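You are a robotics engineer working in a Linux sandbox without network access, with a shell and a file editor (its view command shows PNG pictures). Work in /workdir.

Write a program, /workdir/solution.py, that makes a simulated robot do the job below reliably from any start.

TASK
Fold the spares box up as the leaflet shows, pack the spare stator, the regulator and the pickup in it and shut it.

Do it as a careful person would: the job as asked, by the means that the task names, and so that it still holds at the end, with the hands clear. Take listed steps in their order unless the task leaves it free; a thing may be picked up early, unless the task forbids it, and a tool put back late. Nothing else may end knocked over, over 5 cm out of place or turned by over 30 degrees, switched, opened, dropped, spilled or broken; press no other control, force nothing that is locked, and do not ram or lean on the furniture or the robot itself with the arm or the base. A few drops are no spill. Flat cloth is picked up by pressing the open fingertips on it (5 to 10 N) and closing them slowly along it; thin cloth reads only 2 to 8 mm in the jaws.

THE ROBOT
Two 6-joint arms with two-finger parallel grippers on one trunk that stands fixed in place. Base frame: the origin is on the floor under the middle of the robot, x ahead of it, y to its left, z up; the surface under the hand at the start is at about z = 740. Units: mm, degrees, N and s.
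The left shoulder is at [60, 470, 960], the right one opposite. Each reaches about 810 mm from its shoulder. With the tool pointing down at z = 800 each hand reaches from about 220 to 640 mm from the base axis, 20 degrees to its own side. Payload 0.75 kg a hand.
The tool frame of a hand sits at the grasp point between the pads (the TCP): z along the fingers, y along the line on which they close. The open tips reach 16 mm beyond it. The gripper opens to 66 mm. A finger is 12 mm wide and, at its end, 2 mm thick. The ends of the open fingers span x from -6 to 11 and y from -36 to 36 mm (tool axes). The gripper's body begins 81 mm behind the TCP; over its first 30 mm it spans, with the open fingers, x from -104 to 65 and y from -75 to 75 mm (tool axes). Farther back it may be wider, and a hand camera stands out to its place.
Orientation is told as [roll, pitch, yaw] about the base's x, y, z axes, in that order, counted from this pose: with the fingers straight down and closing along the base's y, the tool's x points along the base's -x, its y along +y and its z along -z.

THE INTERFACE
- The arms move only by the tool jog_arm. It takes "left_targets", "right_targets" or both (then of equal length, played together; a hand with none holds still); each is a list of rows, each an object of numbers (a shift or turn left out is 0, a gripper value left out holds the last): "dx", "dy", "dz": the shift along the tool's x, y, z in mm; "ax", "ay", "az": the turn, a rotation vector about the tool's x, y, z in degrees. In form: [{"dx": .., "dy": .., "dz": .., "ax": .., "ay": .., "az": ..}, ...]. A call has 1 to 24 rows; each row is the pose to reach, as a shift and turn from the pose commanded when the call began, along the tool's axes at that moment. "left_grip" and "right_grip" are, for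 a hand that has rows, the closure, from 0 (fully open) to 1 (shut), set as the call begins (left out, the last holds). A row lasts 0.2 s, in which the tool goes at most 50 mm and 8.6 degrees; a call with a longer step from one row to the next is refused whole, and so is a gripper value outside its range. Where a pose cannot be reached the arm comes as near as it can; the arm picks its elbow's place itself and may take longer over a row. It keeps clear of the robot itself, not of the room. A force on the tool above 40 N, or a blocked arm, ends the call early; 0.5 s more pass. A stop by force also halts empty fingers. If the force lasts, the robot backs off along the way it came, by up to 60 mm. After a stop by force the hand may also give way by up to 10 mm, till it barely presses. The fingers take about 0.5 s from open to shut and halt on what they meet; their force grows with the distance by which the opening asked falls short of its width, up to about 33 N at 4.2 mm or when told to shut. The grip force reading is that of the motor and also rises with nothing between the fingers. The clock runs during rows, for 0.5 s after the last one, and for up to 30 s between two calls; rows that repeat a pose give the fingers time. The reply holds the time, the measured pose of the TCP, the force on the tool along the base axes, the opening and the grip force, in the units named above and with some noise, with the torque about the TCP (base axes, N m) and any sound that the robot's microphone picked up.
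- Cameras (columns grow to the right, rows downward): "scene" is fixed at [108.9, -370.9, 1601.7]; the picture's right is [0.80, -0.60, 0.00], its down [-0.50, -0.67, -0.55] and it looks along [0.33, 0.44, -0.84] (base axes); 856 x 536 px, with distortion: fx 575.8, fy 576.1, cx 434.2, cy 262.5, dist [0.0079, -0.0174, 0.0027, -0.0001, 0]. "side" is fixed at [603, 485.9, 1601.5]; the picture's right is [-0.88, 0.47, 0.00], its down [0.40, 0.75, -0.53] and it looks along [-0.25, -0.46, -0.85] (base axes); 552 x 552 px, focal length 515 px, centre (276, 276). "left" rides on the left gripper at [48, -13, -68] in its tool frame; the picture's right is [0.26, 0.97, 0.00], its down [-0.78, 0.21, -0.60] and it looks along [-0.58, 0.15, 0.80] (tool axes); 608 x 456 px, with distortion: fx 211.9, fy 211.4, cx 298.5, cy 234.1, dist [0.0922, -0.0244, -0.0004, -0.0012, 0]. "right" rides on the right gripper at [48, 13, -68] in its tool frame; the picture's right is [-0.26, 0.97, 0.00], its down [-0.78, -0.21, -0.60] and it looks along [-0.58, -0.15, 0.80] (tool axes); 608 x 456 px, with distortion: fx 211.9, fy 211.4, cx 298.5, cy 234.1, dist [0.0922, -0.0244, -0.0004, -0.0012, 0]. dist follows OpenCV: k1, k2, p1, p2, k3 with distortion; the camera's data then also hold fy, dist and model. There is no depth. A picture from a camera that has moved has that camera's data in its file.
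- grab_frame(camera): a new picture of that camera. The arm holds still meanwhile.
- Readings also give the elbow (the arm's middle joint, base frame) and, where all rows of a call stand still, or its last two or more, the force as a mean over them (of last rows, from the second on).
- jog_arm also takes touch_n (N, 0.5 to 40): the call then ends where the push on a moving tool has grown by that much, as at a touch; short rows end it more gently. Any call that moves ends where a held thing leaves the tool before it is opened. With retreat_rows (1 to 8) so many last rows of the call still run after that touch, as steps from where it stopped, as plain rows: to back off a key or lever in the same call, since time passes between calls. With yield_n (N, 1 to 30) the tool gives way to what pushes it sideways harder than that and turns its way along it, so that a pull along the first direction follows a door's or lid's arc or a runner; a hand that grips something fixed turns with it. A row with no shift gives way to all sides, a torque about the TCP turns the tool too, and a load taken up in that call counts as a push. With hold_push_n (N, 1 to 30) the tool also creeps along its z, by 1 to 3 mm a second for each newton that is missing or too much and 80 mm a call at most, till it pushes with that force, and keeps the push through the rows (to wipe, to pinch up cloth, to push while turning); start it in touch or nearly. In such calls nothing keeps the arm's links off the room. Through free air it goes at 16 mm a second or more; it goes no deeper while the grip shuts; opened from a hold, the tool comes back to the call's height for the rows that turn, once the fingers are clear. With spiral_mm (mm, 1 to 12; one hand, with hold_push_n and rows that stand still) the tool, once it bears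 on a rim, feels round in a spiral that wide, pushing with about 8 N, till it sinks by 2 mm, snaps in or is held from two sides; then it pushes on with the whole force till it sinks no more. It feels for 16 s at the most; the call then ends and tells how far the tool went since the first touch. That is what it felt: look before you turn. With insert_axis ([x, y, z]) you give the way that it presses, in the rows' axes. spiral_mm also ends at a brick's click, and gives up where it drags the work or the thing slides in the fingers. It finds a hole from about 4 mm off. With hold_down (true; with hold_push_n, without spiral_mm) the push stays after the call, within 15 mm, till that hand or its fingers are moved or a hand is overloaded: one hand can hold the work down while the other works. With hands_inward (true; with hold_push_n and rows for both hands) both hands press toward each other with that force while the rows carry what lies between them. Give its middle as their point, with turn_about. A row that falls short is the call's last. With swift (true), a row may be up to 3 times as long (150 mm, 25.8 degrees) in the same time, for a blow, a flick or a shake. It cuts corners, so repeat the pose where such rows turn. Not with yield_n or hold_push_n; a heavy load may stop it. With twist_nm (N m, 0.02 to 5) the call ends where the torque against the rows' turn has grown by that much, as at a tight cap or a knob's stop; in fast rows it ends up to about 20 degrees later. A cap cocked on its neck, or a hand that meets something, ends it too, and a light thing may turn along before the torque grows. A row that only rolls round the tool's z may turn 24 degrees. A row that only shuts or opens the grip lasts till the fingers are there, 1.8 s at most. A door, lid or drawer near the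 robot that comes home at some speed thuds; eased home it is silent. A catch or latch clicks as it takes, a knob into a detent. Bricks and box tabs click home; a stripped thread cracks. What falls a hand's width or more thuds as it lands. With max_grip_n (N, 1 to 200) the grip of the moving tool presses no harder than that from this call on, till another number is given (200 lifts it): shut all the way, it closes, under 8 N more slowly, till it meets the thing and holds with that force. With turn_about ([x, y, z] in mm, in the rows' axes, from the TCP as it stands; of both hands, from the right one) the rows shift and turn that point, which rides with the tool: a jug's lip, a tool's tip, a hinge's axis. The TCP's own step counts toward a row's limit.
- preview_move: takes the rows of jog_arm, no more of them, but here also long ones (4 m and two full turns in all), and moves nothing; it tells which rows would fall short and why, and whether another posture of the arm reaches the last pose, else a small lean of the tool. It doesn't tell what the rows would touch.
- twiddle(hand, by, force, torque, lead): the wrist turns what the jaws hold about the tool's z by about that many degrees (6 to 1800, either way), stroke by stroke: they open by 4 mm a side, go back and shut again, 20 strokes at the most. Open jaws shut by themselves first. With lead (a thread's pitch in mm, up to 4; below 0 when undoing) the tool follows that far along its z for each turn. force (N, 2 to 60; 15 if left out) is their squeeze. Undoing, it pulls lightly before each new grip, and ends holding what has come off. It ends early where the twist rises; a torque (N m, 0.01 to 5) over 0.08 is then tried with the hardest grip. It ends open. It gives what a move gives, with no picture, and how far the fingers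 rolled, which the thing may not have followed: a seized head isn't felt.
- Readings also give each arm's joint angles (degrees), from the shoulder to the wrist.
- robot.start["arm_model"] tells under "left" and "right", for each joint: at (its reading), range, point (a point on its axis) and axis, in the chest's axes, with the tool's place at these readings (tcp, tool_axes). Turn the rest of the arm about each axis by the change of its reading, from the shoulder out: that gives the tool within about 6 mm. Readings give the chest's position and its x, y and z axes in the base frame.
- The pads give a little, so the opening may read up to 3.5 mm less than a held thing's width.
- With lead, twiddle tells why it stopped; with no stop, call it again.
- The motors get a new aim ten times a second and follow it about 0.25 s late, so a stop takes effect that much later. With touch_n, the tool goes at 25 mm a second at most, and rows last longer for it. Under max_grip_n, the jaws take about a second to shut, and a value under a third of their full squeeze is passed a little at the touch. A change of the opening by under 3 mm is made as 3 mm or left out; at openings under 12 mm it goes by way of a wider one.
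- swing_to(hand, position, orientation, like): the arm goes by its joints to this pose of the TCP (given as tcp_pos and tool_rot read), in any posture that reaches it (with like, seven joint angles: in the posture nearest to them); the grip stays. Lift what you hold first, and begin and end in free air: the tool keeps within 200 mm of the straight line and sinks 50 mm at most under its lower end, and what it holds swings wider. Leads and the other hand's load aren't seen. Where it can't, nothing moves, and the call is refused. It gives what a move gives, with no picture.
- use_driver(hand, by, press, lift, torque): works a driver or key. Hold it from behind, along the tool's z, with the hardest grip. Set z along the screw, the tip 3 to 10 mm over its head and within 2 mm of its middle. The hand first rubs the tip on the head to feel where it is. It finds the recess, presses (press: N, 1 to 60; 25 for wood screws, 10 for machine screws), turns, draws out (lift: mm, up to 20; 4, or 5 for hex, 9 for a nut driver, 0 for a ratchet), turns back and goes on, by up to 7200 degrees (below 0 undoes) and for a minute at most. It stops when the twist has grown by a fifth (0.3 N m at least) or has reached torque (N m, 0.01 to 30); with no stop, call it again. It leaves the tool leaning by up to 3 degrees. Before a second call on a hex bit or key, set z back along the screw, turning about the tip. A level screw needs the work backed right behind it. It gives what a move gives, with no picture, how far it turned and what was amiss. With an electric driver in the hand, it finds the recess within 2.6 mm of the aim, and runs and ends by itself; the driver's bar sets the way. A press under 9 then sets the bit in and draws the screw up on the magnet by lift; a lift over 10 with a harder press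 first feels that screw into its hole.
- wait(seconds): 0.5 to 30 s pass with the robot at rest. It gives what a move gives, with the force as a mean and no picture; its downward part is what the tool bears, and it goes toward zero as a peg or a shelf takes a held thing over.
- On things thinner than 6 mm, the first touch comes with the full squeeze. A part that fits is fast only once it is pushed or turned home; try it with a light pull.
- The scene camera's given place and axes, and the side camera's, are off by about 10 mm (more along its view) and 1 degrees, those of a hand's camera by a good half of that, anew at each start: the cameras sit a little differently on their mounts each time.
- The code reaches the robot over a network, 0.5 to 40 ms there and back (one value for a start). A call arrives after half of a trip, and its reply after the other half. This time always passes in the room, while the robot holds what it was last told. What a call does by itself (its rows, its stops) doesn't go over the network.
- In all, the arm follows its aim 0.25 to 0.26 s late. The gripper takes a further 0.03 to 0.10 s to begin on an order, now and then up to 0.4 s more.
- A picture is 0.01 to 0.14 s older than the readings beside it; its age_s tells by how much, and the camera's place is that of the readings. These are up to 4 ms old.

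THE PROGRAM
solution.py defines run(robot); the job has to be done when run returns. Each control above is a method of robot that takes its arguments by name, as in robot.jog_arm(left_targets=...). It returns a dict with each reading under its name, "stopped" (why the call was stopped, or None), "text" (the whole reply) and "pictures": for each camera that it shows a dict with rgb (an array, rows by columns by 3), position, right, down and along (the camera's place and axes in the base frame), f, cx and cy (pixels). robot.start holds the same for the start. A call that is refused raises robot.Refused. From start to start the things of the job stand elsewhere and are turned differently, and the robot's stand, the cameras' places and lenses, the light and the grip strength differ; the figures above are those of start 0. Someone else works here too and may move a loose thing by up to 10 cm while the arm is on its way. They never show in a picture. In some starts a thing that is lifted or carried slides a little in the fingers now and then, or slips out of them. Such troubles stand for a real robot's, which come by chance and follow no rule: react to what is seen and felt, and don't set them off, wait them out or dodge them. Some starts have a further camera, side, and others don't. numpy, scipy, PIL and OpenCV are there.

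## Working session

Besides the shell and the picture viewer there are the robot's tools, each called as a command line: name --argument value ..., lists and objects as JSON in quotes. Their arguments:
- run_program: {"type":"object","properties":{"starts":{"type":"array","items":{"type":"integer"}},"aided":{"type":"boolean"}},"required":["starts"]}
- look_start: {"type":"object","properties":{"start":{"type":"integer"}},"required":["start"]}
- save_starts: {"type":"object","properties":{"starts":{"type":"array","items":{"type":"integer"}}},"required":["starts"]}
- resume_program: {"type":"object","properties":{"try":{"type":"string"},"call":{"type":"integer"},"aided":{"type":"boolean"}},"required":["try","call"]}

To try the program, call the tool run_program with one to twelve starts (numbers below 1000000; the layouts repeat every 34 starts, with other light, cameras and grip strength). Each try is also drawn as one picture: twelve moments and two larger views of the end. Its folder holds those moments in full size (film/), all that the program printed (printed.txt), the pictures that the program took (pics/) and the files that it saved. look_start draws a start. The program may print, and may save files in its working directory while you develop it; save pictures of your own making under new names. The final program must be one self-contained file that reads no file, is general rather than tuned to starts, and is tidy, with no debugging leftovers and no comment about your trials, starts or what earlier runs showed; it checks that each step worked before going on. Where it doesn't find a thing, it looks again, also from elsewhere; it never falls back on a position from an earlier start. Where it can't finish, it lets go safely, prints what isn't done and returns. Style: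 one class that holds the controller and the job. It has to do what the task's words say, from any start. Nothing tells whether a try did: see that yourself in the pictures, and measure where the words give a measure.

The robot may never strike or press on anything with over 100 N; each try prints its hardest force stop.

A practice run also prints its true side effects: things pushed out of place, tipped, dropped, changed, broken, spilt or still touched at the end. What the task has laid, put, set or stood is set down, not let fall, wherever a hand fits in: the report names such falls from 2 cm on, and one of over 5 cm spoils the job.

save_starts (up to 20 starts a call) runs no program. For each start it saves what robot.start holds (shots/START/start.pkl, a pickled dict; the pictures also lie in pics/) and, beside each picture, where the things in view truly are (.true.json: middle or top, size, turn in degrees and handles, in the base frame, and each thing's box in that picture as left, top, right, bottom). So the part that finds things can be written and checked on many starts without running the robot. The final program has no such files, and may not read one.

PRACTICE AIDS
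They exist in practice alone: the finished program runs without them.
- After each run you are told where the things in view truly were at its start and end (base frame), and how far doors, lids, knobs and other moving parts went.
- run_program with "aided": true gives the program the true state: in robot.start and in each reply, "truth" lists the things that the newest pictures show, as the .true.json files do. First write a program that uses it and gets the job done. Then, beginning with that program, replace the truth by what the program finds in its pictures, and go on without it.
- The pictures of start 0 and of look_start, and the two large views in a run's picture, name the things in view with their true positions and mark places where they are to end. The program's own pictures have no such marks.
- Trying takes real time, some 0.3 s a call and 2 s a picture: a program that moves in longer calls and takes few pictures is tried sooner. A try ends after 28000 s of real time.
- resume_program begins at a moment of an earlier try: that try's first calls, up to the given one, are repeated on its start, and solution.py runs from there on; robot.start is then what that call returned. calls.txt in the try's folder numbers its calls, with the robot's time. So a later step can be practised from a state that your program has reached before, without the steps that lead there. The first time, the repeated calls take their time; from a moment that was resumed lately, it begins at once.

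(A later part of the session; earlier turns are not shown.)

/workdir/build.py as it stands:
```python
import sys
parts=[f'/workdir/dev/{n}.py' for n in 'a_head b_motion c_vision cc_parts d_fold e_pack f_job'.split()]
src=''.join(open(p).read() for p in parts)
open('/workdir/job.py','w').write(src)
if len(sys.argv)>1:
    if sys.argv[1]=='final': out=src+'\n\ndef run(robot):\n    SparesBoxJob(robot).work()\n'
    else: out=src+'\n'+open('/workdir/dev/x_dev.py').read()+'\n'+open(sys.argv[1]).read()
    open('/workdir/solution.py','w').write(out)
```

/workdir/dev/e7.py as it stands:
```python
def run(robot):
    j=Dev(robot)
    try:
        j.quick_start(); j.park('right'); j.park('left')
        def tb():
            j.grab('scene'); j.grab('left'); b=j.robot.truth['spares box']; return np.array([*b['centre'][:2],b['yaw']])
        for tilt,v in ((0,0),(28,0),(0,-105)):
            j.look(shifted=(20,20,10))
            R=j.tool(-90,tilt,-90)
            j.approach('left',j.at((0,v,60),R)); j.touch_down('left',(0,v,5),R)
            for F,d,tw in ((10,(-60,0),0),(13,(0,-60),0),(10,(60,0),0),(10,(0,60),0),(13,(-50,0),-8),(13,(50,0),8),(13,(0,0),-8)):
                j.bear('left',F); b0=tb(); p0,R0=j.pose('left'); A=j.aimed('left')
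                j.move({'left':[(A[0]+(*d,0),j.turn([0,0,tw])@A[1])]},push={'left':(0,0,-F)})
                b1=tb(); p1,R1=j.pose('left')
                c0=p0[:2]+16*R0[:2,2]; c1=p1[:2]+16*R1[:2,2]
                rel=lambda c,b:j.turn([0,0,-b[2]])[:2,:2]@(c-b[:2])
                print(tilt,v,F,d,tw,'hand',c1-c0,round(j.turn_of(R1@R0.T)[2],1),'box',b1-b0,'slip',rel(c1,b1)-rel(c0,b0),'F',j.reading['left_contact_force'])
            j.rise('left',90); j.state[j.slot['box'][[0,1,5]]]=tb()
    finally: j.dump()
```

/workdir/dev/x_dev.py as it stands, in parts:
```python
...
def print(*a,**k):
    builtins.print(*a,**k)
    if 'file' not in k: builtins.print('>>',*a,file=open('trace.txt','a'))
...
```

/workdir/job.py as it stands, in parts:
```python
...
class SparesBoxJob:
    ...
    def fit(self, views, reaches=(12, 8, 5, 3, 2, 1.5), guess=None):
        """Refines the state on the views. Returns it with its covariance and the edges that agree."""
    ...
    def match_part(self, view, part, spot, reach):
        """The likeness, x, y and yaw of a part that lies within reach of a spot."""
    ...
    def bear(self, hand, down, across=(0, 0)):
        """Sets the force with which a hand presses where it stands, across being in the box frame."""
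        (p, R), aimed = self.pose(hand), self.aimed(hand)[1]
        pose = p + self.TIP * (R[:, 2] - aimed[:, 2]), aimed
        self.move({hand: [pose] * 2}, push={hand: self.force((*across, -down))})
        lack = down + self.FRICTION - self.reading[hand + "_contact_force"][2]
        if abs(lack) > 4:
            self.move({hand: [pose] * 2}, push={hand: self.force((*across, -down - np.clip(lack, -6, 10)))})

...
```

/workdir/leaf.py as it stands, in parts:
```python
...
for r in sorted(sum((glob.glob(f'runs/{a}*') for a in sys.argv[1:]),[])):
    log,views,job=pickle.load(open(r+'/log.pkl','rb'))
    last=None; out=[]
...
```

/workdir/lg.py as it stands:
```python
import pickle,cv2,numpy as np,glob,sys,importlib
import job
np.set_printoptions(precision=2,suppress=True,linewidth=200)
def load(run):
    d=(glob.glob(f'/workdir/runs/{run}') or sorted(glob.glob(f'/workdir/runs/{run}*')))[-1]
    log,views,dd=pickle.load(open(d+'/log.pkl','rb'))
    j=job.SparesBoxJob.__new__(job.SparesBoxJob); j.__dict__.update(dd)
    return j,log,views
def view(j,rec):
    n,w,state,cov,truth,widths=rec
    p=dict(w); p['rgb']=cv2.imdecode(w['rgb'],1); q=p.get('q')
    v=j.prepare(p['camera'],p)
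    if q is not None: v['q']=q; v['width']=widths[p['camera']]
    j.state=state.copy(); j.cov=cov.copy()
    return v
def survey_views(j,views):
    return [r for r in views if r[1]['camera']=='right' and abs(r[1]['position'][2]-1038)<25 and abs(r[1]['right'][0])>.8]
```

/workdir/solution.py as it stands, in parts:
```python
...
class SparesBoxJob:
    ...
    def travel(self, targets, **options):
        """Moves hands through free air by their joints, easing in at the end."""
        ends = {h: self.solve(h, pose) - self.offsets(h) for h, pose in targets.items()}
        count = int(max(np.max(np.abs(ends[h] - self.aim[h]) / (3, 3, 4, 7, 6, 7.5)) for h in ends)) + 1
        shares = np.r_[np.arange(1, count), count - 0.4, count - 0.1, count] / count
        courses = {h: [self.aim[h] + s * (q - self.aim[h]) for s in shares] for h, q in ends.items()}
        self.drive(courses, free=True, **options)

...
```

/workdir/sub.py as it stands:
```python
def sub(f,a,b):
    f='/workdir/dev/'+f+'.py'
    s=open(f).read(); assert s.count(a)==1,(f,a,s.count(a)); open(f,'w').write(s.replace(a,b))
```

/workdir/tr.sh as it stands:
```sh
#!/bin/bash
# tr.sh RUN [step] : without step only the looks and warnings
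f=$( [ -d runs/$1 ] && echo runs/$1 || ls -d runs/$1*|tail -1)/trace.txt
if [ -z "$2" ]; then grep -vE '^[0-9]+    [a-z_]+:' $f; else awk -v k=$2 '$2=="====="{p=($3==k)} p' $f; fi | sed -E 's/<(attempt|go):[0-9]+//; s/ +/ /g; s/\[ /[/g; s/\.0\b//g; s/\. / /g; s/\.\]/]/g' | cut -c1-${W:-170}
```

```bash
cd /workdir; cp job.py old/job_084.py; python3 - <<'E'
from sub import sub
sub('c_vision','''    def prepare(self, camera, picture):''','''    @staticmethod
    def white_point(rgb, spread):
        """The colour of the brightest pixels among those that are grey within a spread."""
        light = rgb.mean(1)
        pale = np.ptp(rgb, axis=1) <= spread * (light + 1)
        if not pale.any():
            return np.full(3, light.max())
        return np.median(rgb[pale & (light >= np.percentile(light[pale], 80))], axis=0) + 1

    def prepare(self, camera, picture):''')
sub('c_vision','''        light, spread = rgb.mean(2), np.ptp(rgb, axis=2) / (rgb.mean(2) + 1)
        pale = (spread < 0.25) & (light < 250)
        white = np.median(rgb[pale & (light >= np.percentile(light[pale], 80))], axis=0)
        view["colour"] = rgb = rgb / np.maximum(white, 0.8 * np.percentile(light, 98) * white / white.mean())
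''','''        exposed = rgb[::2, ::2][rgb[::2, ::2].max(2) < 250]
        if camera not in self.casts:
            self.casts[camera] = self.white_point(exposed, 0.42)
        white = self.white_point(exposed / self.casts[camera] * 200, 0.2) * self.casts[camera] / 200
        white *= max(1, 0.8 * np.percentile(rgb.mean(2), 98) / white.mean())
        view["colour"] = rgb = np.minimum(rgb / white, max(1, 255 / white.max()))
''')
sub('c_vision','''        self.faces, marks = {}, []
''','''        self.casts = {}  # the table's colour in each camera's first picture
        self.faces, marks = {}, []
''')
E
python3 build.py; cat > t37.py <<'E'
from lg import *
import glob,os,importlib.util
spec=importlib.util.spec_from_file_location('oj','old/job_084.py'); oj=importlib.util.module_from_spec(spec); spec.loader.exec_module(oj)
import re
for d in sys.argv[1:]:
    j,log,views=load(d); j.casts={}
    o=oj.SparesBoxJob.__new__(oj.SparesBoxJob); o.__dict__.update(j.__dict__)
    seen=set()
    for r in views:
        if r[1]['camera'] not in seen: seen.add(r[1]['camera']); view(j,r)
    P=[(int(m[1]),m[2]) for m in re.finditer(r'^(\d+) P (\w+)',open(f'runs/{d}/trace.txt').read(),re.M)]
    row=d+' '
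    j.packed=o.packed=set()
    for n,part in P:
        r=[r for r in views if r[0]==n][0]; t=r[4].get({'stator':'spare stator'}.get(part,part))
        row+=' %s %.2f>%.2f'%(part[0],*[k.match_part(view(k,r),part,np.r_[t['centre'][:2],0],40)[0] for k in (o,j)])
    print(row)
    c=[]
    for r in views[12::7]:
        a=[]
        for k in (o,j):
            v=view(k,r); f=k.fit([v],(3,1.5)); a+=[f['count'],f['share']]
        c.append(a)
    c=np.array(c); print('    edges',c.mean(0),'worse',(c[:,2]<0.8*c[:,0]-5).sum(),'better',(c[:,0]<0.8*c[:,2]-5).sum(),len(c))
E
time python3 t37.py 085_start221 078_start63 085_start214 083_start102 085_start207 076_start53 076_start56
```

```text
085_start221  r 0.88>0.88 s 0.33>0.81 s 0.81>0.81 p 0.87>0.87 s 0.71>0.72 s 0.00>0.00 s 0.34>0.85 s 0.29>0.86
    edges [93.55  0.49 92.    0.47] worse 0 better 0 29
078_start63  r 0.86>0.85 p 0.87>0.87 s 0.76>0.77 s 0.59>0.61 r 0.87>0.87 r 0.71>0.71 p 0.85>0.85 p 0.30>0.28
    edges [81.84  0.48 82.38  0.48] worse 0 better 1 32
085_start214  p 0.85>0.85 s 0.78>0.78 r 0.76>0.76 s 0.77>0.78 s 0.60>0.60 r 0.79>0.79 r 0.75>0.75 p 0.82>0.82 p 0.44>0.40
    edges [79.06  0.42 79.68  0.42] worse 0 better 0 34
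083_start102  s 0.80>0.80 p 0.88>0.88 s 0.79>0.79 s 0.62>0.62 r 0.82>0.82 r 0.71>0.71 p 0.87>0.87 p 0.26>0.26
    edges [95.18  0.56 95.04  0.56] worse 0 better 0 28
085_start207  s 0.79>0.79 p 0.88>0.88 s 0.76>0.76 s 0.61>0.61 s 0.62>0.62 s 0.61>0.61 r 0.76>0.76 r 0.70>0.69 p 0.82>0.82 p 0.24>0.25
    edges [75.22  0.48 75.09  0.48] worse 0 better 0 32
076_start53  s 0.79>0.79 p 0.70>0.70 s 0.76>0.76 s 0.60>0.60 r 0.87>0.87 r 0.68>0.68 p 0.83>0.83 p 0.43>0.43
    edges [121.68   0.54 121.57   0.54] worse 0 better 0 28
076_start56  p 0.87>0.86 r 0.78>0.76 s 0.79>0.78 s 0.58>0.48 r 0.86>0.85 r 0.78>0.78 p 0.86>0.85 p 0.31>0.31
    edges [95.07  0.45 91.18  0.42] worse 1 better 0 28
real	2m11.469s
user	2m15.366s
sys	0m0.593s
```

```bash
cd /workdir; cat > t38.py <<'E'
from lg import *
import glob,os,importlib.util,re
spec=importlib.util.spec_from_file_location('oj','old/job_084.py'); oj=importlib.util.module_from_spec(spec); spec.loader.exec_module(oj)
d=sys.argv[1]
j,log,views=load(d); j.casts={}
o=oj.SparesBoxJob.__new__(oj.SparesBoxJob); o.__dict__.update(j.__dict__)
seen=set()
for r in views:
    if r[1]['camera'] not in seen: seen.add(r[1]['camera']); view(j,r)
print(j.casts)
P=[(int(m[1]),m[2]) for m in re.finditer(r'^(\d+) P (\w+)',open(f'runs/{d}/trace.txt').read(),re.M)]
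ims=[]
for n,part in [P[3]]:
    r=[r for r in views if r[0]==n][0]
    for k in (o,j):
        v=view(k,r); print(np.median(v['rgb'].reshape(-1,3)/(v['colour'].reshape(-1,3)+1e-3),0)); ims.append(np.uint8(np.clip(v['colour'][...,::-1]*200,0,255)))
cv2.imwrite('m.png',np.hstack([v['rgb'][...,::-1]]+ims))
E
python3 t38.py 076_start56
```

```text
{'scene': array([228.18, 216.99, 191.38], dtype=float32), 'side': array([236.09, 229.57, 209.89], dtype=float32), 'left': array([245.63, 238.83, 220.06], dtype=float32), 'right': array([211.88, 233.98, 185.5 ], dtype=float32)}
[253.61 253.5  217.63]
[208.98 220.59 180.97]
```

View /workdir/m.png

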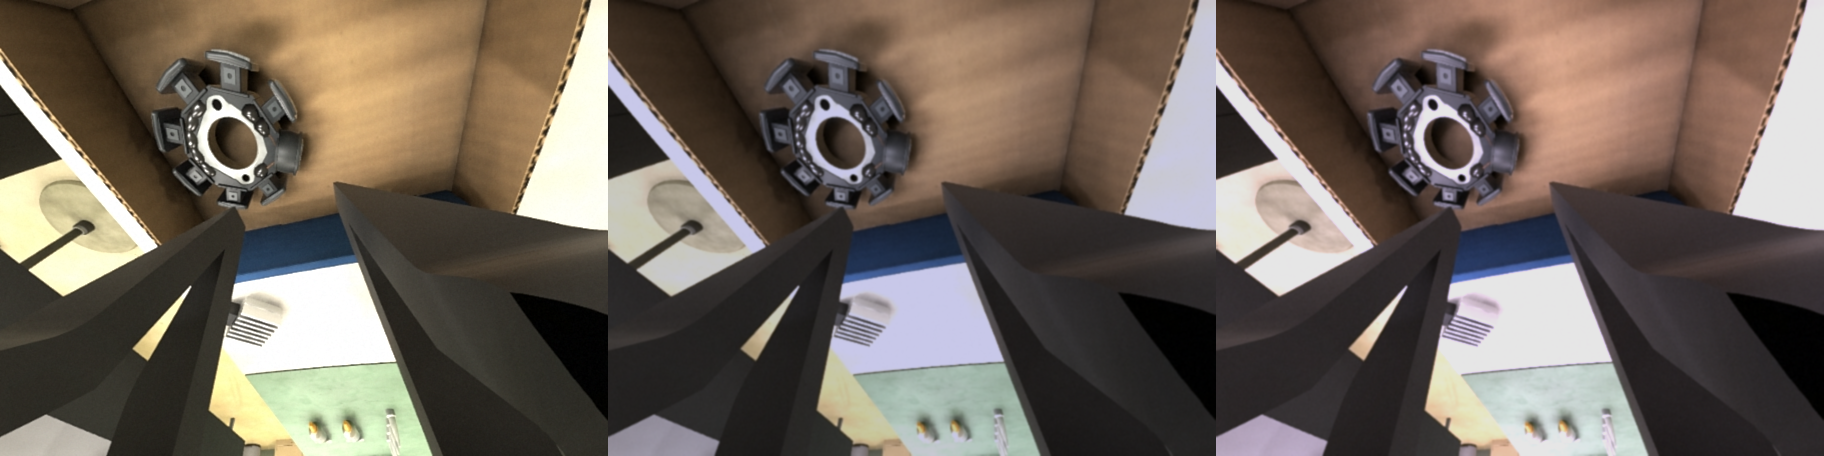

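```bash
cd /workdir; python3 - <<'E'
from sub import sub
sub('c_vision','''rgb[::2, ::2][rgb[::2, ::2].max(2) < 250]''','''rgb[::2, ::2][rgb[::2, ::2].mean(2) < 250]''')
sub('c_vision','''self.casts[camera] * 200, 0.2)''','''self.casts[camera] * 200, 0.22)''')
E
python3 build.py; python3 t38.py 076_start56;  python3 t38.py 085_start221; time python3 t37.py 085_start221 078_start63 085_start207 076_start56 083_start122 078_start75
```

```text
{'scene': array([234.82, 223.77, 198.08], dtype=float32), 'side': array([236.09, 229.57, 209.89], dtype=float32), 'left': array([245.97, 239.25, 220.7 ], dtype=float32), 'right': array([219.01, 247.86, 199.38], dtype=float32)}
[253.61 253.5  217.63]
[254.73 254.64 216.68]
{'scene': array([211.56, 220.65, 228.12], dtype=float32), 'side': array([236.64, 236.23, 237.72], dtype=float32), 'left': array([227.35, 218.55, 219.91], dtype=float32), 'right': array([234.36, 195.14, 176.55], dtype=float32)}
[186.05 176.95 148.04]
[233.73 195.22 178.14]
085_start221  r 0.88>0.88 s 0.33>0.81 s 0.81>0.81 p 0.87>0.87 s 0.71>0.72 s 0.00>0.00 s 0.34>0.85 s 0.29>0.86
    edges [93.55  0.49 93.    0.48] worse 0 better 0 29
078_start63  r 0.86>0.86 p 0.87>0.87 s 0.76>0.77 s 0.59>0.61 r 0.87>0.87 r 0.71>0.71 p 0.85>0.85 p 0.30>0.28
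    edges [81.84  0.48 82.38  0.48] worse 0 better 1 32
085_start207  s 0.79>0.79 p 0.88>0.88 s 0.76>0.76 s 0.61>0.61 s 0.62>0.62 s 0.61>0.61 r 0.76>0.76 r 0.70>0.69 p 0.82>0.82 p 0.24>0.25
    edges [75.22  0.48 75.16  0.48] worse 0 better 0 32
076_start56  p 0.87>0.87 r 0.78>0.77 s 0.79>0.79 s 0.58>0.58 r 0.86>0.86 r 0.78>0.78 p 0.86>0.86 p 0.31>0.34
    edges [95.07  0.45 93.46  0.44] worse 0 better 0 28
083_start122  r 0.79>0.79 p 0.89>0.89 s 0.79>0.79 s 0.61>0.61 r 0.83>0.83 r 0.73>0.73 p 0.70>0.70 p 0.17>0.17
    edges [93.42  0.51 94.16  0.51] worse 0 better 0 31
078_start75  p 0.87>0.87 p 0.80>0.80 p 0.86>0.86 r 0.78>0.78 s 0.73>0.73 s 0.77>0.77 s 0.56>0.56 r 0.85>0.85 r 0.71>0.71 p 0.88>0.88 p 0.44>0.45
    edges [96.57  0.5  96.47  0.5 ] worse 0 better 0 30
real	1m57.238s
user	1m59.929s
sys	0m0.594s
```

```bash
cd /workdir; python3 - <<'E'
from sub import sub
sub('c_vision','''            self.casts[camera] = self.white_point(exposed, 0.42)
        white = self.white_point(exposed / self.casts[camera] * 200, 0.22) * self.casts[camera] / 200
''','''            red, _, blue = self.white_point(exposed, 0.42)
            self.casts[camera] = np.array([2 * red, red + blue, 2 * blue]) / (red + blue)
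        white = self.white_point(exposed / self.casts[camera], 0.22) * self.casts[camera]
''')
sub('c_vision','''  # the table's colour in each camera's first picture''','''  # how warm or cool each camera shows the table in its first picture''')
E
python3 build.py; python3 t38.py 076_start56;  python3 t38.py 085_start221; W=200 ./tr.sh 085_start214 5 | head -90
```

```text
{'scene': array([1.08, 1.  , 0.92], dtype=float32), 'side': array([1.06, 1.  , 0.94], dtype=float32), 'left': array([1.05, 1.  , 0.95], dtype=float32), 'right': array([1.05, 1.  , 0.95], dtype=float32)}
[253.61 253.5  217.63]
[254.41 254.06 214.06]
{'scene': array([0.96, 1.  , 1.04], dtype=float32), 'side': array([1., 1., 1.], dtype=float32), 'left': array([1.02, 1.  , 0.98], dtype=float32), 'right': array([1.14, 1.  , 0.86], dtype=float32)}
[186.05 176.95 148.04]
[233.59 195.16 178.03]
92 ===== 5 raise the far side ('+',) 176.8 22:19
100 L hold:960<bring_near:1127 2 312 0.74 [406.7 143 -0.9] [402, 144] -1 
101 touch_down:931<hold:961 l tip [0.4 44.6 11.9] miss [-0.4 0.5 0.1] F [-0 -1 1] w 66
102 touch_down:934<hold:961 l tip [-0.7 46.2 6.3] miss [0.8 -1 -2.3] F [-3 3 14] w 65.3
103 bear:944<hold:962 l tip [-0.7 46.4 6.3] miss [0 -0 -0] F [-0 1 19] w 65.3
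104 bear:944<drag:976 l tip [-0.7 46.4 6.3] miss [0.1 0.2 -0 ] F [2 -2 18] w 65.3
105 drag:986<shift:1116 l tip [-76.6 -54.2 6.4] miss [-0.1 1.5 -0.1] F [3 7 16] w 66
106 bear:944<drag:993 l tip [-1.4 45.9 5.7] miss [0.5 0.4 0.7] F [-2 1 16] w 66
110 L drag:994<shift:1116 4 370 0.6 [330 44.6 -1.9] [325, 47] -2 
118 L hold:960<secure:1535 2 204 0.5 [329.5 44.5 -1.8] [325, 47] -2 
119 touch_down:931<hold:961 r tip [-26.8 4.4 15.6] miss [-0.1 -0.4 0.4] F [-1 -3 1] w 66
120 touch_down:934<hold:961 r tip [-27.6 3.9 5.7] miss [0.7 0.1 2.4] F [-0 0 2] w 66
121 touch_down:934<hold:961 r tip [-27.5 4.9 5.6] miss [0.5 -0.9 -1.6] F [-1 -3 6] w 66
122 bear:944<hold:962 r tip [-27.5 5.1 5.5] miss [0 -0.2 0.1] F [-0 2 9] w 65.7
123 bear:947<hold:962 r tip [-27.3 5.1 5.5] miss [-0.1 -0.2 0.2] F [0 2 20] w 66
124 bear:944<fold_flap:1515 r tip [-27.2 5.3 5.5] miss [-0.1 -0.1 0 ] F [-5 -1 24] w 66
131 L start_flap:1014<fold_flap:1517 2 234 0.86 [331.5 45.2 -1.9] [326, 48] -2 
132 touch_down:931<start_flap:1015 l tip [121.2 22.2 15.6] miss [-0.3 0.1 0.5] F [1 -1 1] w 66
133 touch_down:934<start_flap:1015 l tip [120.7 23.1 10 ] miss [0.1 -0.8 -1.8] F [-5 5 12] w 65.3
134 start_flap:1020<fold_flap:1517 l tip [114.4 21.3 10.5] miss [1.5 1 -0.3] F [16 -2 0] w 66
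135 start_flap:1024<fold_flap:1517 l tip [114.2 21.2 10.6] miss [1.7 1.1 -0.4] F [14 0 -3] w 66
137 start_flap:1027<fold_flap:1517 l tip [100.8 22.5 44.9] miss [2.2 -0.3 1.1] F [13 -1 2] w 66
138 start_flap:1029<fold_flap:1517 l tip [118.4 21.7 52.6] miss [2.4 0.5 1.2] F [-5 4 1] w 66
142 L fold_flap:1518<fold_side:1540 4 482 0.62 [330.1 45.7 -1.6] [325, 48] -2 side+=15/16
143 bear:944<fold_flap:1515 r tip [-27.8 3.9 5.3] miss [-0.1 0.3 0.1] F [-4 1 23] w 66
148 raise_flap:1056<fold_flap:1520 l tip [107.6 14.1 17.2] miss [4.2 7.6 -6 ] F [10 -4 -1] w 66
148 ! raise_flap:1058<fold_flap:1520 ['left'] {'hands': 6}
149 raise_flap:1058<fold_flap:1520 l tip [66.6 14.4 47.2] miss [7.2 6.1 -1.6] F [8 -4 -2] w 66
149 ! raise_flap:1060<fold_flap:1520 ['left'] {'hands': 7}
150 raise_flap:1060<fold_flap:1520 l tip [52.7 21.5 32.8] miss [-6.4 3.9 -11.2] F [3 -0 16] w 24.4
150 ! raise_flap:1067<fold_flap:1520 ['left'] {'hands': 9}
151 raise_flap:1067<fold_flap:1520 l tip [50.9 21.6 30.3] miss [-4.7 3.8 -8.7] F [3 -1 18] w 24.4
151 ! raise_flap:1067<fold_flap:1520 ['left'] {'hands': 9}
152 raise_flap:1067<fold_flap:1520 l tip [49.2 21.8 27.9] miss [-2.9 3.6 -6.3] F [4 -3 18] w 24.8
152 ! raise_flap:1067<fold_flap:1520 ['left'] {'hands': 9}
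153 raise_flap:1067<fold_flap:1520 l tip [45.8 22.1 22.2] miss [0.4 3.3 -0.7] F [5 -6 16] w 25.7
153 ! raise_flap:1069<fold_flap:1520 ['left'] {'hands': 7}
154 raise_flap:1069<fold_flap:1520 l tip [84 25.8 44.4] miss [0.8 -0.4 0 ] F [-4 3 1] w 24.8
155 raise_flap:1071<fold_flap:1520 l tip [89 26.1 78 ] miss [2.8 -0.8 1.5] F [-0 -0 -2] w 24.8
160 L fold_flap:1522<fold_side:1540 4 500 0.57 [329.9 45.6 -1.5] [325, 48] -2 side+=84/86 front ear+=-33/-36 back ear+=-37/-36
161 bear:944<fold_flap:1515 r tip [-27.7 3.8 5.5] miss [-0 0.2 -0.1] F [-1 8 21] w 66
162 bear:947<fold_flap:1515 r tip [-27.6 3.9 5.6] miss [-0.1 0.2 -0.1] F [-1 8 29] w 66
164 ! settle:344<raise_flap:1055 ['left'] {'hands': 9}
165 ! settle:344<raise_flap:1055 ['left'] {'hands': 9}
166 ! settle:344<raise_flap:1055 ['left'] {'hands': 9}
167 ! settle:344<raise_flap:1055 ['left'] {'hands': 8}
168 ! raise_flap:1056<fold_flap:1520 ['left'] {'hands': 8}
169 raise_flap:1056<fold_flap:1520 l tip [58.2 19.2 37.3] miss [9.9 1.2 9.2] F [2 -1 -2] w 66
169 ! raise_flap:1058<fold_flap:1520 ['left'] {'hands': 8}
170 raise_flap:1058<fold_flap:1520 l tip [57.9 19.3 37.3] miss [10.3 1.1 9.1] F [1 -1 -2] w 66
171 raise_flap:1060<fold_flap:1520 l tip [50 36.9 9.3] miss [-4.4 -11.5 9.5] F [-2 2 15] w 22.8
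172 raise_flap:1067<fold_flap:1520 l tip [49.9 37 9.1] miss [-4.4 -11.7 9.7] F [-2 2 18] w 23.1
173 raise_flap:1067<fold_flap:1520 l tip [49.9 37.1 9.1] miss [-4.4 -11.8 9.7] F [-1 2 20] w 23.1
174 raise_flap:1067<fold_flap:1520 l tip [49.8 37.3 9.1] miss [-4.3 -11.9 9.7] F [-2 3 23] w 23.4
175 raise_flap:1067<fold_flap:1520 l tip [50 37.3 8.9] miss [-4.5 -12 9.9] F [0 2 30] w 23.1
176 raise_flap:1067<fold_flap:1520 l tip [50 37.3 8.8] miss [-4.5 -12 10 ] F [-2 3 33] w 23.1
177 raise_flap:1069<fold_flap:1520 l tip [90.5 42.8 35.7] miss [-8.1 -17.4 8.7] F [-11 7 8] w 22.4
178 raise_flap:1071<fold_flap:1520 l tip [104.7 43.5 70.5] miss [-15.3 -18.2 8.9] F [-0 -0 -2] w 23.8
183 L fold_flap:1522<fold_side:1540 4 465 0.56 [338.5 40.4 -2.5] [334, 42] -2 side+=78/80 front ear+=-26/-27 back ear+=-47/-27
184 bear:944<fold_flap:1515 r tip [-27.4 2.6 5.9] miss [-0.2 0.9 -0.1] F [-1 6 18] w 66
185 bear:947<fold_flap:1515 r tip [-27.4 2.5 5.9] miss [-0.1 1 -0.2] F [0 11 25] w 66
193 ! raise_flap:1056<fold_flap:1520 ['left'] {'hands': 8}
194 raise_flap:1056<fold_flap:1520 l tip [57.3 7.9 43 ] miss [16.6 12.6 2.6] F [3 -3 -2] w 66
194 ! raise_flap:1058<fold_flap:1520 ['left'] {'hands': 9}
195 raise_flap:1058<fold_flap:1520 l tip [58.1 8.3 43.2] miss [15.7 12.2 2.3] F [4 -3 -2] w 66
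196 raise_flap:1060<fold_flap:1520 l tip [42.4 27.6 9.4] miss [2.5 -2.2 6.7] F [-1 1 9] w 23.8
197 raise_flap:1069<fold_flap:1520 l tip [83.4 30.9 41.1] miss [-3.6 -5.5 3.2] F [-4 3 1] w 24.4
198 raise_flap:1071<fold_flap:1520 l tip [93 30.3 78.4] miss [-6.2 -5.1 1 ] F [0 -0 -2] w 24.4
203 L fold_flap:1522<fold_side:1540 4 465 0.62 [345.1 33.1 -3.4] [341, 35] -3 side+=70/72 front ear+=-13/-14 back ear+=-0/-14
204 bear:944<fold_flap:1515 r tip [-27.5 2.3 5.8] miss [-0.2 1.9 -0.1] F [-1 8 15] w 66
205 bear:947<fold_flap:1515 r tip [-27.2 1.7 5.7] miss [-0.5 2.5 0 ] F [-0 11 26] w 66
212 raise_flap:1056<fold_flap:1520 l tip [60.1 7.5 39 ] miss [20.8 13.1 4.7] F [5 -4 -1] w 65.7
212 ! raise_flap:1058<fold_flap:1520 ['left'] {'hands': 6}
213 raise_flap:1058<fold_flap:1520 l tip [55.7 9.7 41.2] miss [18 10.8 4.3] F [4 -4 -1] w 65.7
213 ! raise_flap:1060<fold_flap:1520 ['left'] {'hands': 8}
214 raise_flap:1060<fold_flap:1520 l tip [37.5 27.2 9.3] miss [7.1 -1.9 4 ] F [-4 5 17] w 22.8
214 ! raise_flap:1067<fold_flap:1520 ['left'] {'hands': 8}
215 raise_flap:1067<fold_flap:1520 l tip [37.5 27.2 9.1] miss [7.1 -1.9 4.2] F [-5 4 22] w 22.8
215 ! raise_flap:1067<fold_flap:1520 ['left'] {'hands': 9}
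216 raise_flap:1067<fold_flap:1520 l tip [37.8 27.3 9 ] miss [6.7 -1.9 4.3] F [-5 5 26] w 22.4
216 ! raise_flap:1067<fold_flap:1520 ['left'] {'hands': 8}
217 raise_flap:1067<fold_flap:1520 l tip [37.8 27.3 8.8] miss [6.7 -2 4.5] F [-5 4 30] w 22.4
217 ! raise_flap:1067<fold_flap:1520 ['left'] {'hands': 9}
218 raise_flap:1067<fold_flap:1520 l tip [37.5 27.5 8.8] miss [6.9 -2.1 4.4] F [-5 6 32] w 22.8
218 ! raise_flap:1067<fold_flap:1520 ['left'] {'hands': 9}
219 raise_flap:1067<fold_flap:1520 l tip [37.9 27.5 8.6] miss [6.6 -2.2 4.6] F [-5 3 38] w 22.4
219 ! raise_flap:1069<fold_flap:1520 ['left'] {'hands': 9}
220 raise_flap:1069<fold_flap:1520 l tip [79.6 30.1 36.5] miss [-2.4 -4.7 7.9] F [-5 2 1] w 24.1
221 raise_flap:1071<fold_flap:1520 l tip [88.7 27.9 78.7] miss [-4.4 -2.6 0.8] F [1 -1 -2] w 24.1
226 L fold_flap:1522<fold_side:1540 4 481 0.6 [346.9 27.7 -3.9] [343, 29] -4 side+=71/71 front ear+=-13/-13 back ear+=-17/-13
```

```bash
cd /workdir; cat > st.py <<'E'
import pickle,glob,sys,re,numpy as np
# st.py prefixes : per step calls and hardest forces
R=[d for p in sys.argv[1:] for d in sorted(glob.glob(f'runs/{p}*'))]
S={}
for d in R:
    log=pickle.load(open(d+'/log.pkl','rb'))[0]
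    marks=[(int(m[1]),int(m[2])) for m in re.finditer(r'^(\d+) ===== (\d+)',open(d+'/trace.txt').read(),re.M)]+[(10**6,0)]
    for (a,k),(b,_) in zip(marks,marks[1:]):
        L=[e for e in log if a<e[0]<=b and 'left_contact_force' in e[3]]
        n=len([e for e in log if a<e[0]<=b])
        if L: S.setdefault(k,[]).append((d[5:].replace('start',''),n,*[max(np.linalg.norm(e[3][h+'_contact_force']) for e in L) for h in('left','right')]))
for k,v in sorted(S.items()):
    A=np.array([x[1:] for x in v]); s=f'{k:2d} n={len(v)}'
    for i,nm in enumerate(('calls','L','R')):
        o=np.argsort(-A[:,i])[:3]; s+=f' | {nm} med {np.median(A[:,i]):.0f} top '+' '.join(f'{A[m,i]:.0f}({v[m][0]})' for m in o)
    print(s)
E
python3 st.py 078 083 085; python3 - <<'E'
import pickle,glob,numpy as np
np.set_printoptions(precision=2,suppress=True,linewidth=200)
T={h:[] for h in('left','right')}
for f in glob.glob('/workdir/runs/08[35]*/ck_*.pkl'):
    d=pickle.load(open(f,'rb'))['job']
    for h in T: T[h].append(d['trail'][h][:,0])
for h in T: print(h); print(np.percentile(T[h],[0,1,5,50,95,99,100],axis=0))
E
```

```text
 0 n=26 | calls med 30 top 30(078_63) 30(078_65) 30(078_66) | L med 5 top 7(083_114) 6(085_210) 6(085_221) | R med 5 top 6(085_234) 6(078_94) 6(078_63)
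 1 n=26 | calls med 11 top 31(083_102) 19(083_114) 19(085_234) | L med 2 top 3(078_75) 2(085_210) 2(085_207) | R med 6 top 8(083_114) 7(085_234) 7(083_102)
 2 n=8 | calls med 16 top 55(078_75) 21(085_210) 19(083_118) | L med 2 top 2(085_214) 2(078_75) 2(085_221) | R med 6 top 10(083_135) 9(083_103) 8(083_118)
 3 n=17 | calls med 16 top 43(083_135) 38(085_221) 20(085_214) | L med 2 top 2(078_94) 2(083_118) 2(083_111) | R med 8 top 9(078_75) 9(085_207) 9(083_111)
 4 n=22 | calls med 16 top 22(078_79) 20(078_75) 20(083_122) | L med 2 top 2(078_75) 2(085_224) 2(083_129) | R med 6 top 12(078_70) 10(083_122) 9(085_224)
 5 n=26 | calls med 92 top 247(083_114) 235(085_214) 118(085_207) | L med 25 top 39(085_214) 28(078_79) 27(083_135) | R med 31 top 33(078_79) 33(083_115) 33(085_221)
 6 n=26 | calls med 61 top 107(083_114) 79(085_224) 75(083_135) | L med 31 top 34(078_73) 34(083_110) 34(085_210) | R med 32 top 35(083_135) 34(078_66) 34(085_221)
 7 n=26 | calls med 36 top 84(085_207) 65(083_135) 56(085_224) | L med 8 top 34(085_207) 12(083_115) 11(078_79) | R med 30 top 32(078_73) 32(083_135) 32(085_221)
 8 n=26 | calls med 30 top 60(083_118) 60(083_115) 58(085_207) | L med 14 top 24(083_115) 20(085_207) 20(083_118) | R med 20 top 25(078_65) 23(083_115) 22(083_132)
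 9 n=26 | calls med 32 top 59(083_103) 57(083_114) 57(085_214) | L med 19 top 22(078_70) 22(083_105) 22(083_102) | R med 10 top 15(083_103) 14(078_66) 14(085_234)
10 n=26 | calls med 28 top 128(083_114) 86(083_122) 84(083_103) | L med 21 top 24(083_103) 23(085_221) 23(085_224) | R med 9 top 23(083_122) 14(083_103) 12(085_207)
11 n=26 | calls med 54 top 60(085_210) 57(078_65) 56(078_79) | L med 31 top 33(083_110) 33(083_102) 33(078_65) | R med 19 top 22(083_115) 21(083_129) 21(078_70)
12 n=26 | calls med 58 top 77(083_114) 62(085_214) 61(085_234) | L med 20 top 26(083_115) 25(083_132) 24(083_114) | R med 31 top 33(083_110) 33(078_63) 33(083_129)
13 n=26 | calls med 42 top 57(083_105) 49(085_234) 48(083_114) | L med 15 top 17(083_111) 17(085_207) 17(085_234) | R med 31 top 33(085_221) 32(078_79) 32(083_114)
14 n=26 | calls med 60 top 70(083_122) 64(085_224) 64(085_234) | L med 20 top 36(083_122) 30(085_224) 22(083_114) | R med 32 top 34(085_221) 34(085_234) 34(078_66)
15 n=26 | calls med 66 top 77(083_114) 74(083_111) 73(085_210) | L med 17 top 21(085_214) 20(085_221) 19(085_224) | R med 30 top 32(078_66) 31(083_118) 31(083_114)
16 n=26 | calls med 26 top 83(083_118) 82(083_115) 79(085_221) | L med 3 top 4(083_102) 4(083_129) 4(085_224) | R med 7 top 16(083_103) 9(085_207) 9(083_118)
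17 n=25 | calls med 23 top 133(083_111) 27(083_135) 26(083_118) | L med 2 top 3(085_210) 2(083_111) 2(078_73) | R med 8 top 12(078_75) 10(083_110) 10(085_207)
18 n=24 | calls med 24 top 69(083_105) 27(083_114) 25(078_70) | L med 2 top 2(078_66) 2(083_105) 2(083_115) | R med 8 top 12(085_214) 11(085_207) 11(083_135)
19 n=24 | calls med 49 top 124(078_63) 69(085_224) 50(078_70) | L med 16 top 20(085_234) 20(078_79) 19(083_118) | R med 6 top 9(078_94) 8(085_214) 8(078_75)
left
[[-0.6  -1.25 -1.27 -1.42 -1.37 -1.65]
 [-0.36 -1.15 -1.01 -0.63 -1.03 -1.18]
 [-0.23 -1.06 -0.85 -0.28 -0.46 -0.56]
 [ 0.01 -0.74 -0.48  0.04  0.    0.14]
 [ 0.32  0.    0.    0.57  0.31  0.59]
 [ 0.41  0.    0.13  1.18  0.38  0.86]
 [ 0.55  0.24  0.41  2.    0.44  1.15]]
right
[[-0.52 -1.51 -1.64 -0.62 -0.77 -1.18]
 [-0.32 -1.36 -1.14 -0.33 -0.6  -0.79]
 [-0.23 -1.18 -0.92 -0.18 -0.47 -0.59]
 [ 0.   -0.83 -0.49  0.1  -0.05 -0.04]
 [ 0.26 -0.42  0.    0.54  0.32  0.38]
 [ 0.46  0.    0.14  0.86  0.64  0.53]
 [ 0.51  0.    0.45  1.21  0.75  0.67]]
```

```bash
cd /workdir; W=175 ./tr.sh 085_start210 7 | head -40; W=175 ./tr.sh 085_start207 7 | grep -vE "bear|touch_down" | head -40
```

```text
258 ===== 7 turn the ears in ('back ear-',) 357.9 24:38
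265 L hold:960<turn_in:1550 2 440 0.73 [402 18.7 2.6] [403, 16] 2 
266 touch_down:931<hold:961 r tip [1.9 -130.6 13.8] miss [-2 0.5 1.9] F [1 -0 1] w 65.9
267 touch_down:934<hold:961 r tip [-0 -131.7 7.1] miss [-0 1.5 0.6] F [-1 -1 4] w 65.7
268 bear:944<hold:962 r tip [-0.1 -132.1 6.8] miss [0 0.3 0.3] F [4 6 8] w 65.9
269 bear:947<hold:962 r tip [-0.5 -133.2 6.5] miss [0.4 1.3 0.7] F [3 6 20] w 65.9
270 bear:944<turn_in:1553 r tip [-2.1 -134.4 6.7] miss [1.6 1 -0.3] F [4 4 6] w 65.7
271 bear:947<turn_in:1553 r tip [-2.5 -135 6.5] miss [2 1.7 -0.1] F [4 7 16] w 65.4
276 L fold_ear:1094<turn_in:1554 2 205 0.75 [398.6 16.4 3.1] [400, 13] 3 back ear-=-43/-43 side-=92/93
277 fold_ear:1096<turn_in:1554 l tip [-123.3 103.8 40.5] miss [0.1 -0.1 -0.3] F [1 -0 2] w 35.8
280 fold_ear:1101<turn_in:1554 l tip [-96 30.5 39.9] miss [-1.5 1.1 -0.8] F [3 -8 -2] w 4.5
281 fold_ear:1102<turn_in:1554 l tip [-68.4 61.7 42.2] miss [8.1 4.2 1.6] F [2 -8 -4] w 2.1
283 fold_ear:1104<turn_in:1554 l tip [-60.3 67.7 92 ] miss [-0 -1.8 1.8] F [-0 -1 -2] w 36.1
287 L turn_in:1555 4 700 0.71 [391.6 14.3 5.6] [393, 11] 5 back ear-=43/90 side-=90/90
288 bear:944<turn_in:1553 r tip [-1.1 -135 6.7] miss [1 1 -0.5] F [5 4 7] w 65.6
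289 bear:947<turn_in:1553 r tip [-1.5 -136.3 6.5] miss [1.4 2.2 -0.2] F [3 6 15] w 65.5
294 L fold_ear:1094<turn_in:1554 2 187 0.78 [389.9 11.8 5.2] [391, 8] 5 back ear-=59/90 side-=91/90
295 fold_ear:1096<turn_in:1554 l tip [-58.9 94 38.3] miss [-1.3 0.8 0.1] F [-2 3 1] w 36.1
298 fold_ear:1101<turn_in:1554 l tip [-92.7 32 40.1] miss [-4.8 -0.4 -0.9] F [4 -6 -2] w 0
299 fold_ear:1102<turn_in:1554 l tip [-61.8 64.7 43.9] miss [1.5 1.3 -0.2] F [2 -5 -2] w 0
301 fold_ear:1104<turn_in:1554 l tip [-61.7 65.4 92.6] miss [1.4 0.5 1.2] F [0 -1 -2] w 36
305 L turn_in:1555 4 740 0.73 [389.8 10.8 5.4] [391, 8] 5 back ear-=104/99 side-=81/82
259 ===== 7 turn the ears in ('back ear-',) 365.5 25:04
266 L hold:960<turn_in:1550 2 408 0.76 [398.7 10.5 3.9] [397, 12] 4 
272 drag:986<shift:1116 r tip [-14.1 -111.6 5.9] miss [7.4 -4.5 -0.6] F [3 -2 6] w 65.8
273 drag:986<shift:1116 r tip [13.4 -137.5 5.5] miss [1.4 -2.1 -0.2] F [-9 1 21] w 66
278 L drag:994<shift:1116 4 654 0.74 [401.5 25.3 2.8] [400, 27] 3 
284 L fold_ear:1094<turn_in:1554 2 204 0.79 [401.7 25.5 2.7] [400, 27] 3 back ear-=-43/-43 side-=92/92
285 fold_ear:1096<turn_in:1554 l tip [-124.8 104.7 41.1] miss [1.4 -0.7 -1 ] F [1 -1 0] w 36.1
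288 fold_ear:1101<turn_in:1554 l tip [-91.6 32.2 39.9] miss [-6 -0.6 -0.8] F [4 -6 -2] w 3.9
289 fold_ear:1102<turn_in:1554 l tip [-61.3 65 41.2] miss [0.9 1 2.6] F [4 -6 -4] w 1.8
291 fold_ear:1104<turn_in:1554 l tip [-62.2 66.8 91 ] miss [1.9 -0.8 2.8] F [-0 0 -3] w 35.9
295 L turn_in:1555 4 588 0.68 [397.4 27.3 4.7] [396, 29] 5 back ear-=53/90 side-=91/90
301 L fold_ear:1094<turn_in:1554 2 213 0.81 [397.2 27.4 4.6] [396, 29] 5 back ear-=64/90 side-=93/90
302 fold_ear:1096<turn_in:1554 l tip [-50.6 90.9 45.4] miss [-6.6 0.4 -8.3] F [-2 5 12] w 35.6
308 fold_ear:1101<turn_in:1554 l tip [-110.1 40 13.9] miss [12.6 -8.4 25.4] F [5 -3 -2] w 0
309 fold_ear:1102<turn_in:1554 l tip [-81.1 71.6 18.8] miss [20.8 -5.6 25.1] F [2 -4 -2] w 0
311 fold_ear:1104<turn_in:1554 l tip [-78.2 67.3 69.3] miss [17.9 -1.3 24.6] F [0 -0 -2] w 35.9
315 L turn_in:1555 4 547 0.69 [384 32.5 9 ] [382, 34] 9 back ear-=37/71 side-=81/81
319 drag:986<shift:1116 r tip [5.3 -154.7 5.9] miss [-1.9 8.4 -0.6] F [-1 5 10] w 66
320 drag:986<shift:1116 r tip [-3.5 -121.4 5.5] miss [-1.8 0.4 -0.3] F [-0 -7 16] w 65.8
325 L drag:994<shift:1116 4 546 0.69 [388 34.2 9.5] [386, 35] 10 
331 L fold_ear:1094<turn_in:1554 2 176 0.76 [387.8 34.4 9.4] [386, 35] 10 back ear-=53/71 side-=84/83
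332 fold_ear:1096<turn_in:1554 l tip [-59.3 103.2 46 ] miss [-8 -4.9 -3.7] F [-2 3 2] w 35.9
336 fold_ear:1101<turn_in:1554 l tip [-87.1 33 39.5] miss [-10.6 -1.4 -0.4] F [4 -8 -5] w 3.4
337 fold_ear:1102<turn_in:1554 l tip [-55.2 65.6 46.4] miss [-5.1 0.4 -2.7] F [3 -6 -4] w 1.8
339 fold_ear:1104<turn_in:1554 l tip [-56.6 64.5 96.9] miss [-3.7 1.5 -3.2] F [0 -0 -2] w 35.9
343 L turn_in:1555 4 602 0.7 [387.8 34.2 9.5] [386, 36] 10 back ear-=104/95 side-=89/88
```

```bash
cd /workdir; cat ov.py; sed -i 's/j.__dict__.update(dd)/j.__dict__.update(dd); j.casts=dd.get("casts",{})/' lg.py; python3 ov.py 085_start210 600 284 285 286 287; grep -h "L turn_in" runs/08[35]*/trace.txt runs/078*/trace.txt | grep -oE "(back|front) ear.=-?[0-9]+/-?[0-9]+" | awk -F'[=/]' '{d=$2-$3; if(d<0)d=-d; n[$1]++; if(d>15){b[$1]++; s[$1]=s[$1]" "$2"/"$3}} END{for(k in n)print k,n[k],b[k],s[k]}'
```

```text
from lg import *
# ov.py RUN n1 n2 ... : views with the model's edges (state at the time of the next view)
j,log,views=load(sys.argv[1]); ims=[]
W=int(sys.argv[2])
for n in map(int,sys.argv[3:]):
    k=[i for i,r in enumerate(views) if r[0]<=n][-1]; r=views[k]; v=view(j,r); im=v['rgb'][:,:,::-1].copy()
    eye=j.camera_pose(v); P,_=j.place_marks(j.marks,j.state); px=j.project(v,eye,P); ok=(P-eye[0])@eye[1][:,2]>20
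    for p in px[ok][::2]:
        if 0<=p[0]<im.shape[1] and 0<=p[1]<im.shape[0]: im[int(p[1]),int(p[0])]=(0,0,255)
    if v['camera'] not in j.HANDS:
        c=np.clip(px[ok].mean(0).astype(int),(160,120),(im.shape[1]-160,im.shape[0]-120)); im=im[c[1]-120:c[1]+120,c[0]-160:c[0]+160]
    im=cv2.resize(im,(W,W*3//4),interpolation=cv2.INTER_CUBIC); cv2.putText(im,f"{r[0]} {v['camera']}",(3,16),0,.55,(0,255,255),2); ims.append(im)
c=2 if len(ims) in(2,4) else min(3,len(ims))
ims+=[0*ims[0]]*(-len(ims)%c)
cv2.imwrite('m.png',np.vstack([np.hstack(ims[i:i+c]) for i in range(0,len(ims),c)]))
front ear+ 29 2  62/86 55/86
back ear+ 26  
front ear- 33 7  52/87 71/90 55/87 69/89 69/90 68/89 64/90
back ear- 34 13  112/89 114/89 53/89 53/90 37/71 43/90 29/90 115/89 112/89 37/90 115/90 53/90 53/89
```

View /workdir/m.png

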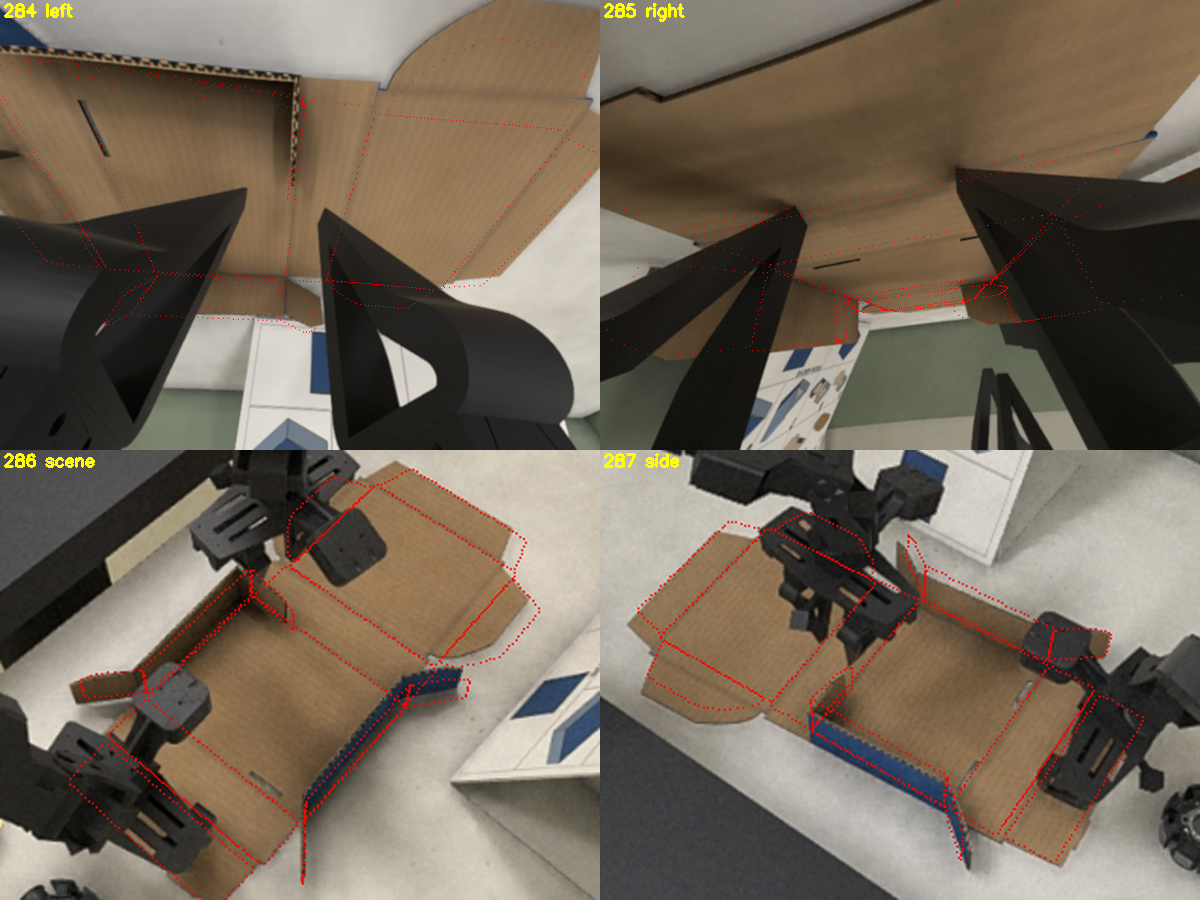

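```bash
cd /workdir; cat > t39.py <<'E'
import glob,re,numpy as np,sys
S={}
for d in [d for p in sys.argv[1:] for d in sorted(glob.glob(f'runs/{p}*'))]:
    src=open(d+'/solution.py').read().split('\n')
    for m in re.finditer(r'^(\d+) +(\w+):(\d+)<(\w+):\d+ (\w) tip \[(.*?)\] miss \[(.*?)\] F \[(.*?)\]',open(d+'/trace.txt').read(),re.M):
        line=src[int(m[3])-1]+(src[int(m[3])] if src[int(m[3])-1].rstrip().endswith(',') else '')
        if 'free=True' in line:
            S.setdefault(m[2]+' '+line.strip()[10:52],[]).append((np.linalg.norm(np.fromstring(m[7],sep=' ')),np.linalg.norm(np.fromstring(m[8],sep=' ')),d[5:].replace('start','')+':'+m[1]))
for k,v in S.items():
    v.sort(reverse=True); print(k,len(v),'med %.1f p90 %.1f'%(v[len(v)//2][0],v[len(v)//10][0]),' '.join('%.0f/%.0fN(%s)'%x for x in v[:5]))
E
python3 t39.py 078 083 085
```

```text
set_aside {"right": [self.grasp_pose(part, place, R, 47 med 2.6 p90 5.8 8/7N(083_105:52) 8/5N(085_221:87) 7/8N(083_118:56) 6/8N(083_135:52) 6/7N(083_103:53)
put {"right": [self.grasp_pose(part, spot, R,  122 med 1.8 p90 3.6 6/4N(085_214:900) 5/5N(083_105:705) 5/1N(083_105:53) 5/2N(085_221:88) 4/0N(083_103:54)
touch_down {hand: [self.at(point + (0, 0, 9), R, side 522 med 1.9 p90 3.8 7/5N(083_115:495) 7/2N(085_214:787) 6/4N(083_114:157) 6/5N(085_234:99) 6/1N(085_221:371)
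fold_ear {hand: [pose(start, lean)]}, free=True) 122 med 2.5 p90 5.1 11/13N(085_207:302) 10/4N(085_207:332) 8/11N(078_79:264) 7/1N(078_70:308) 7/2N(083_114:519)
raise_front {hand: [pose(v - 14, z - 16, 36, 0)]}, fre 26 med 1.9 p90 3.0 3/2N(078_79:403) 3/2N(083_111:384) 3/2N(085_214:576) 3/4N(083_118:437) 3/3N(083_114:689)
tow {"right": [self.at((0, -73, 34), self.tool 160 med 1.8 p90 3.6 11/4N(083_103:713) 6/2N(083_103:711) 6/3N(083_118:679) 5/5N(083_114:937) 5/5N(078_63:720)
pack {"right": [self.grasp_pose(part, place, gr 76 med 2.8 p90 5.1 7/4N(083_118:741) 6/4N(083_132:631) 6/2N(085_210:753) 6/4N(078_73:602) 6/4N(083_122:738)
pack {"right": [self.grasp_pose(part, spot, R,  75 med 2.1 p90 4.1 7/5N(083_118:769) 6/2N(085_207:799) 5/2N(083_103:739) 5/4N(083_114:1042) 5/1N(078_66:568)
close_lid {"right": [front(-86, 32)]}, free=True) 23 med 1.9 p90 2.7 5/3N(083_103:808) 3/3N(083_129:691) 3/3N(078_73:670) 3/2N(083_115:788) 3/4N(085_224:761)
close_lid {"left": [astride(back, roll=90, away=12)] 23 med 2.1 p90 3.9 4/7N(078_79:718) 4/3N(083_114:1068) 4/5N(083_132:708) 4/4N(083_122:810) 4/4N(083_129:695)
close_lid {"right": [front(-98, 35), front(-104, 93) 23 med 1.7 p90 3.5 4/5N(085_224:772) 4/3N(078_66:649) 3/3N(083_122:817) 3/4N(083_118:828) 3/5N(078_79:725)
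```

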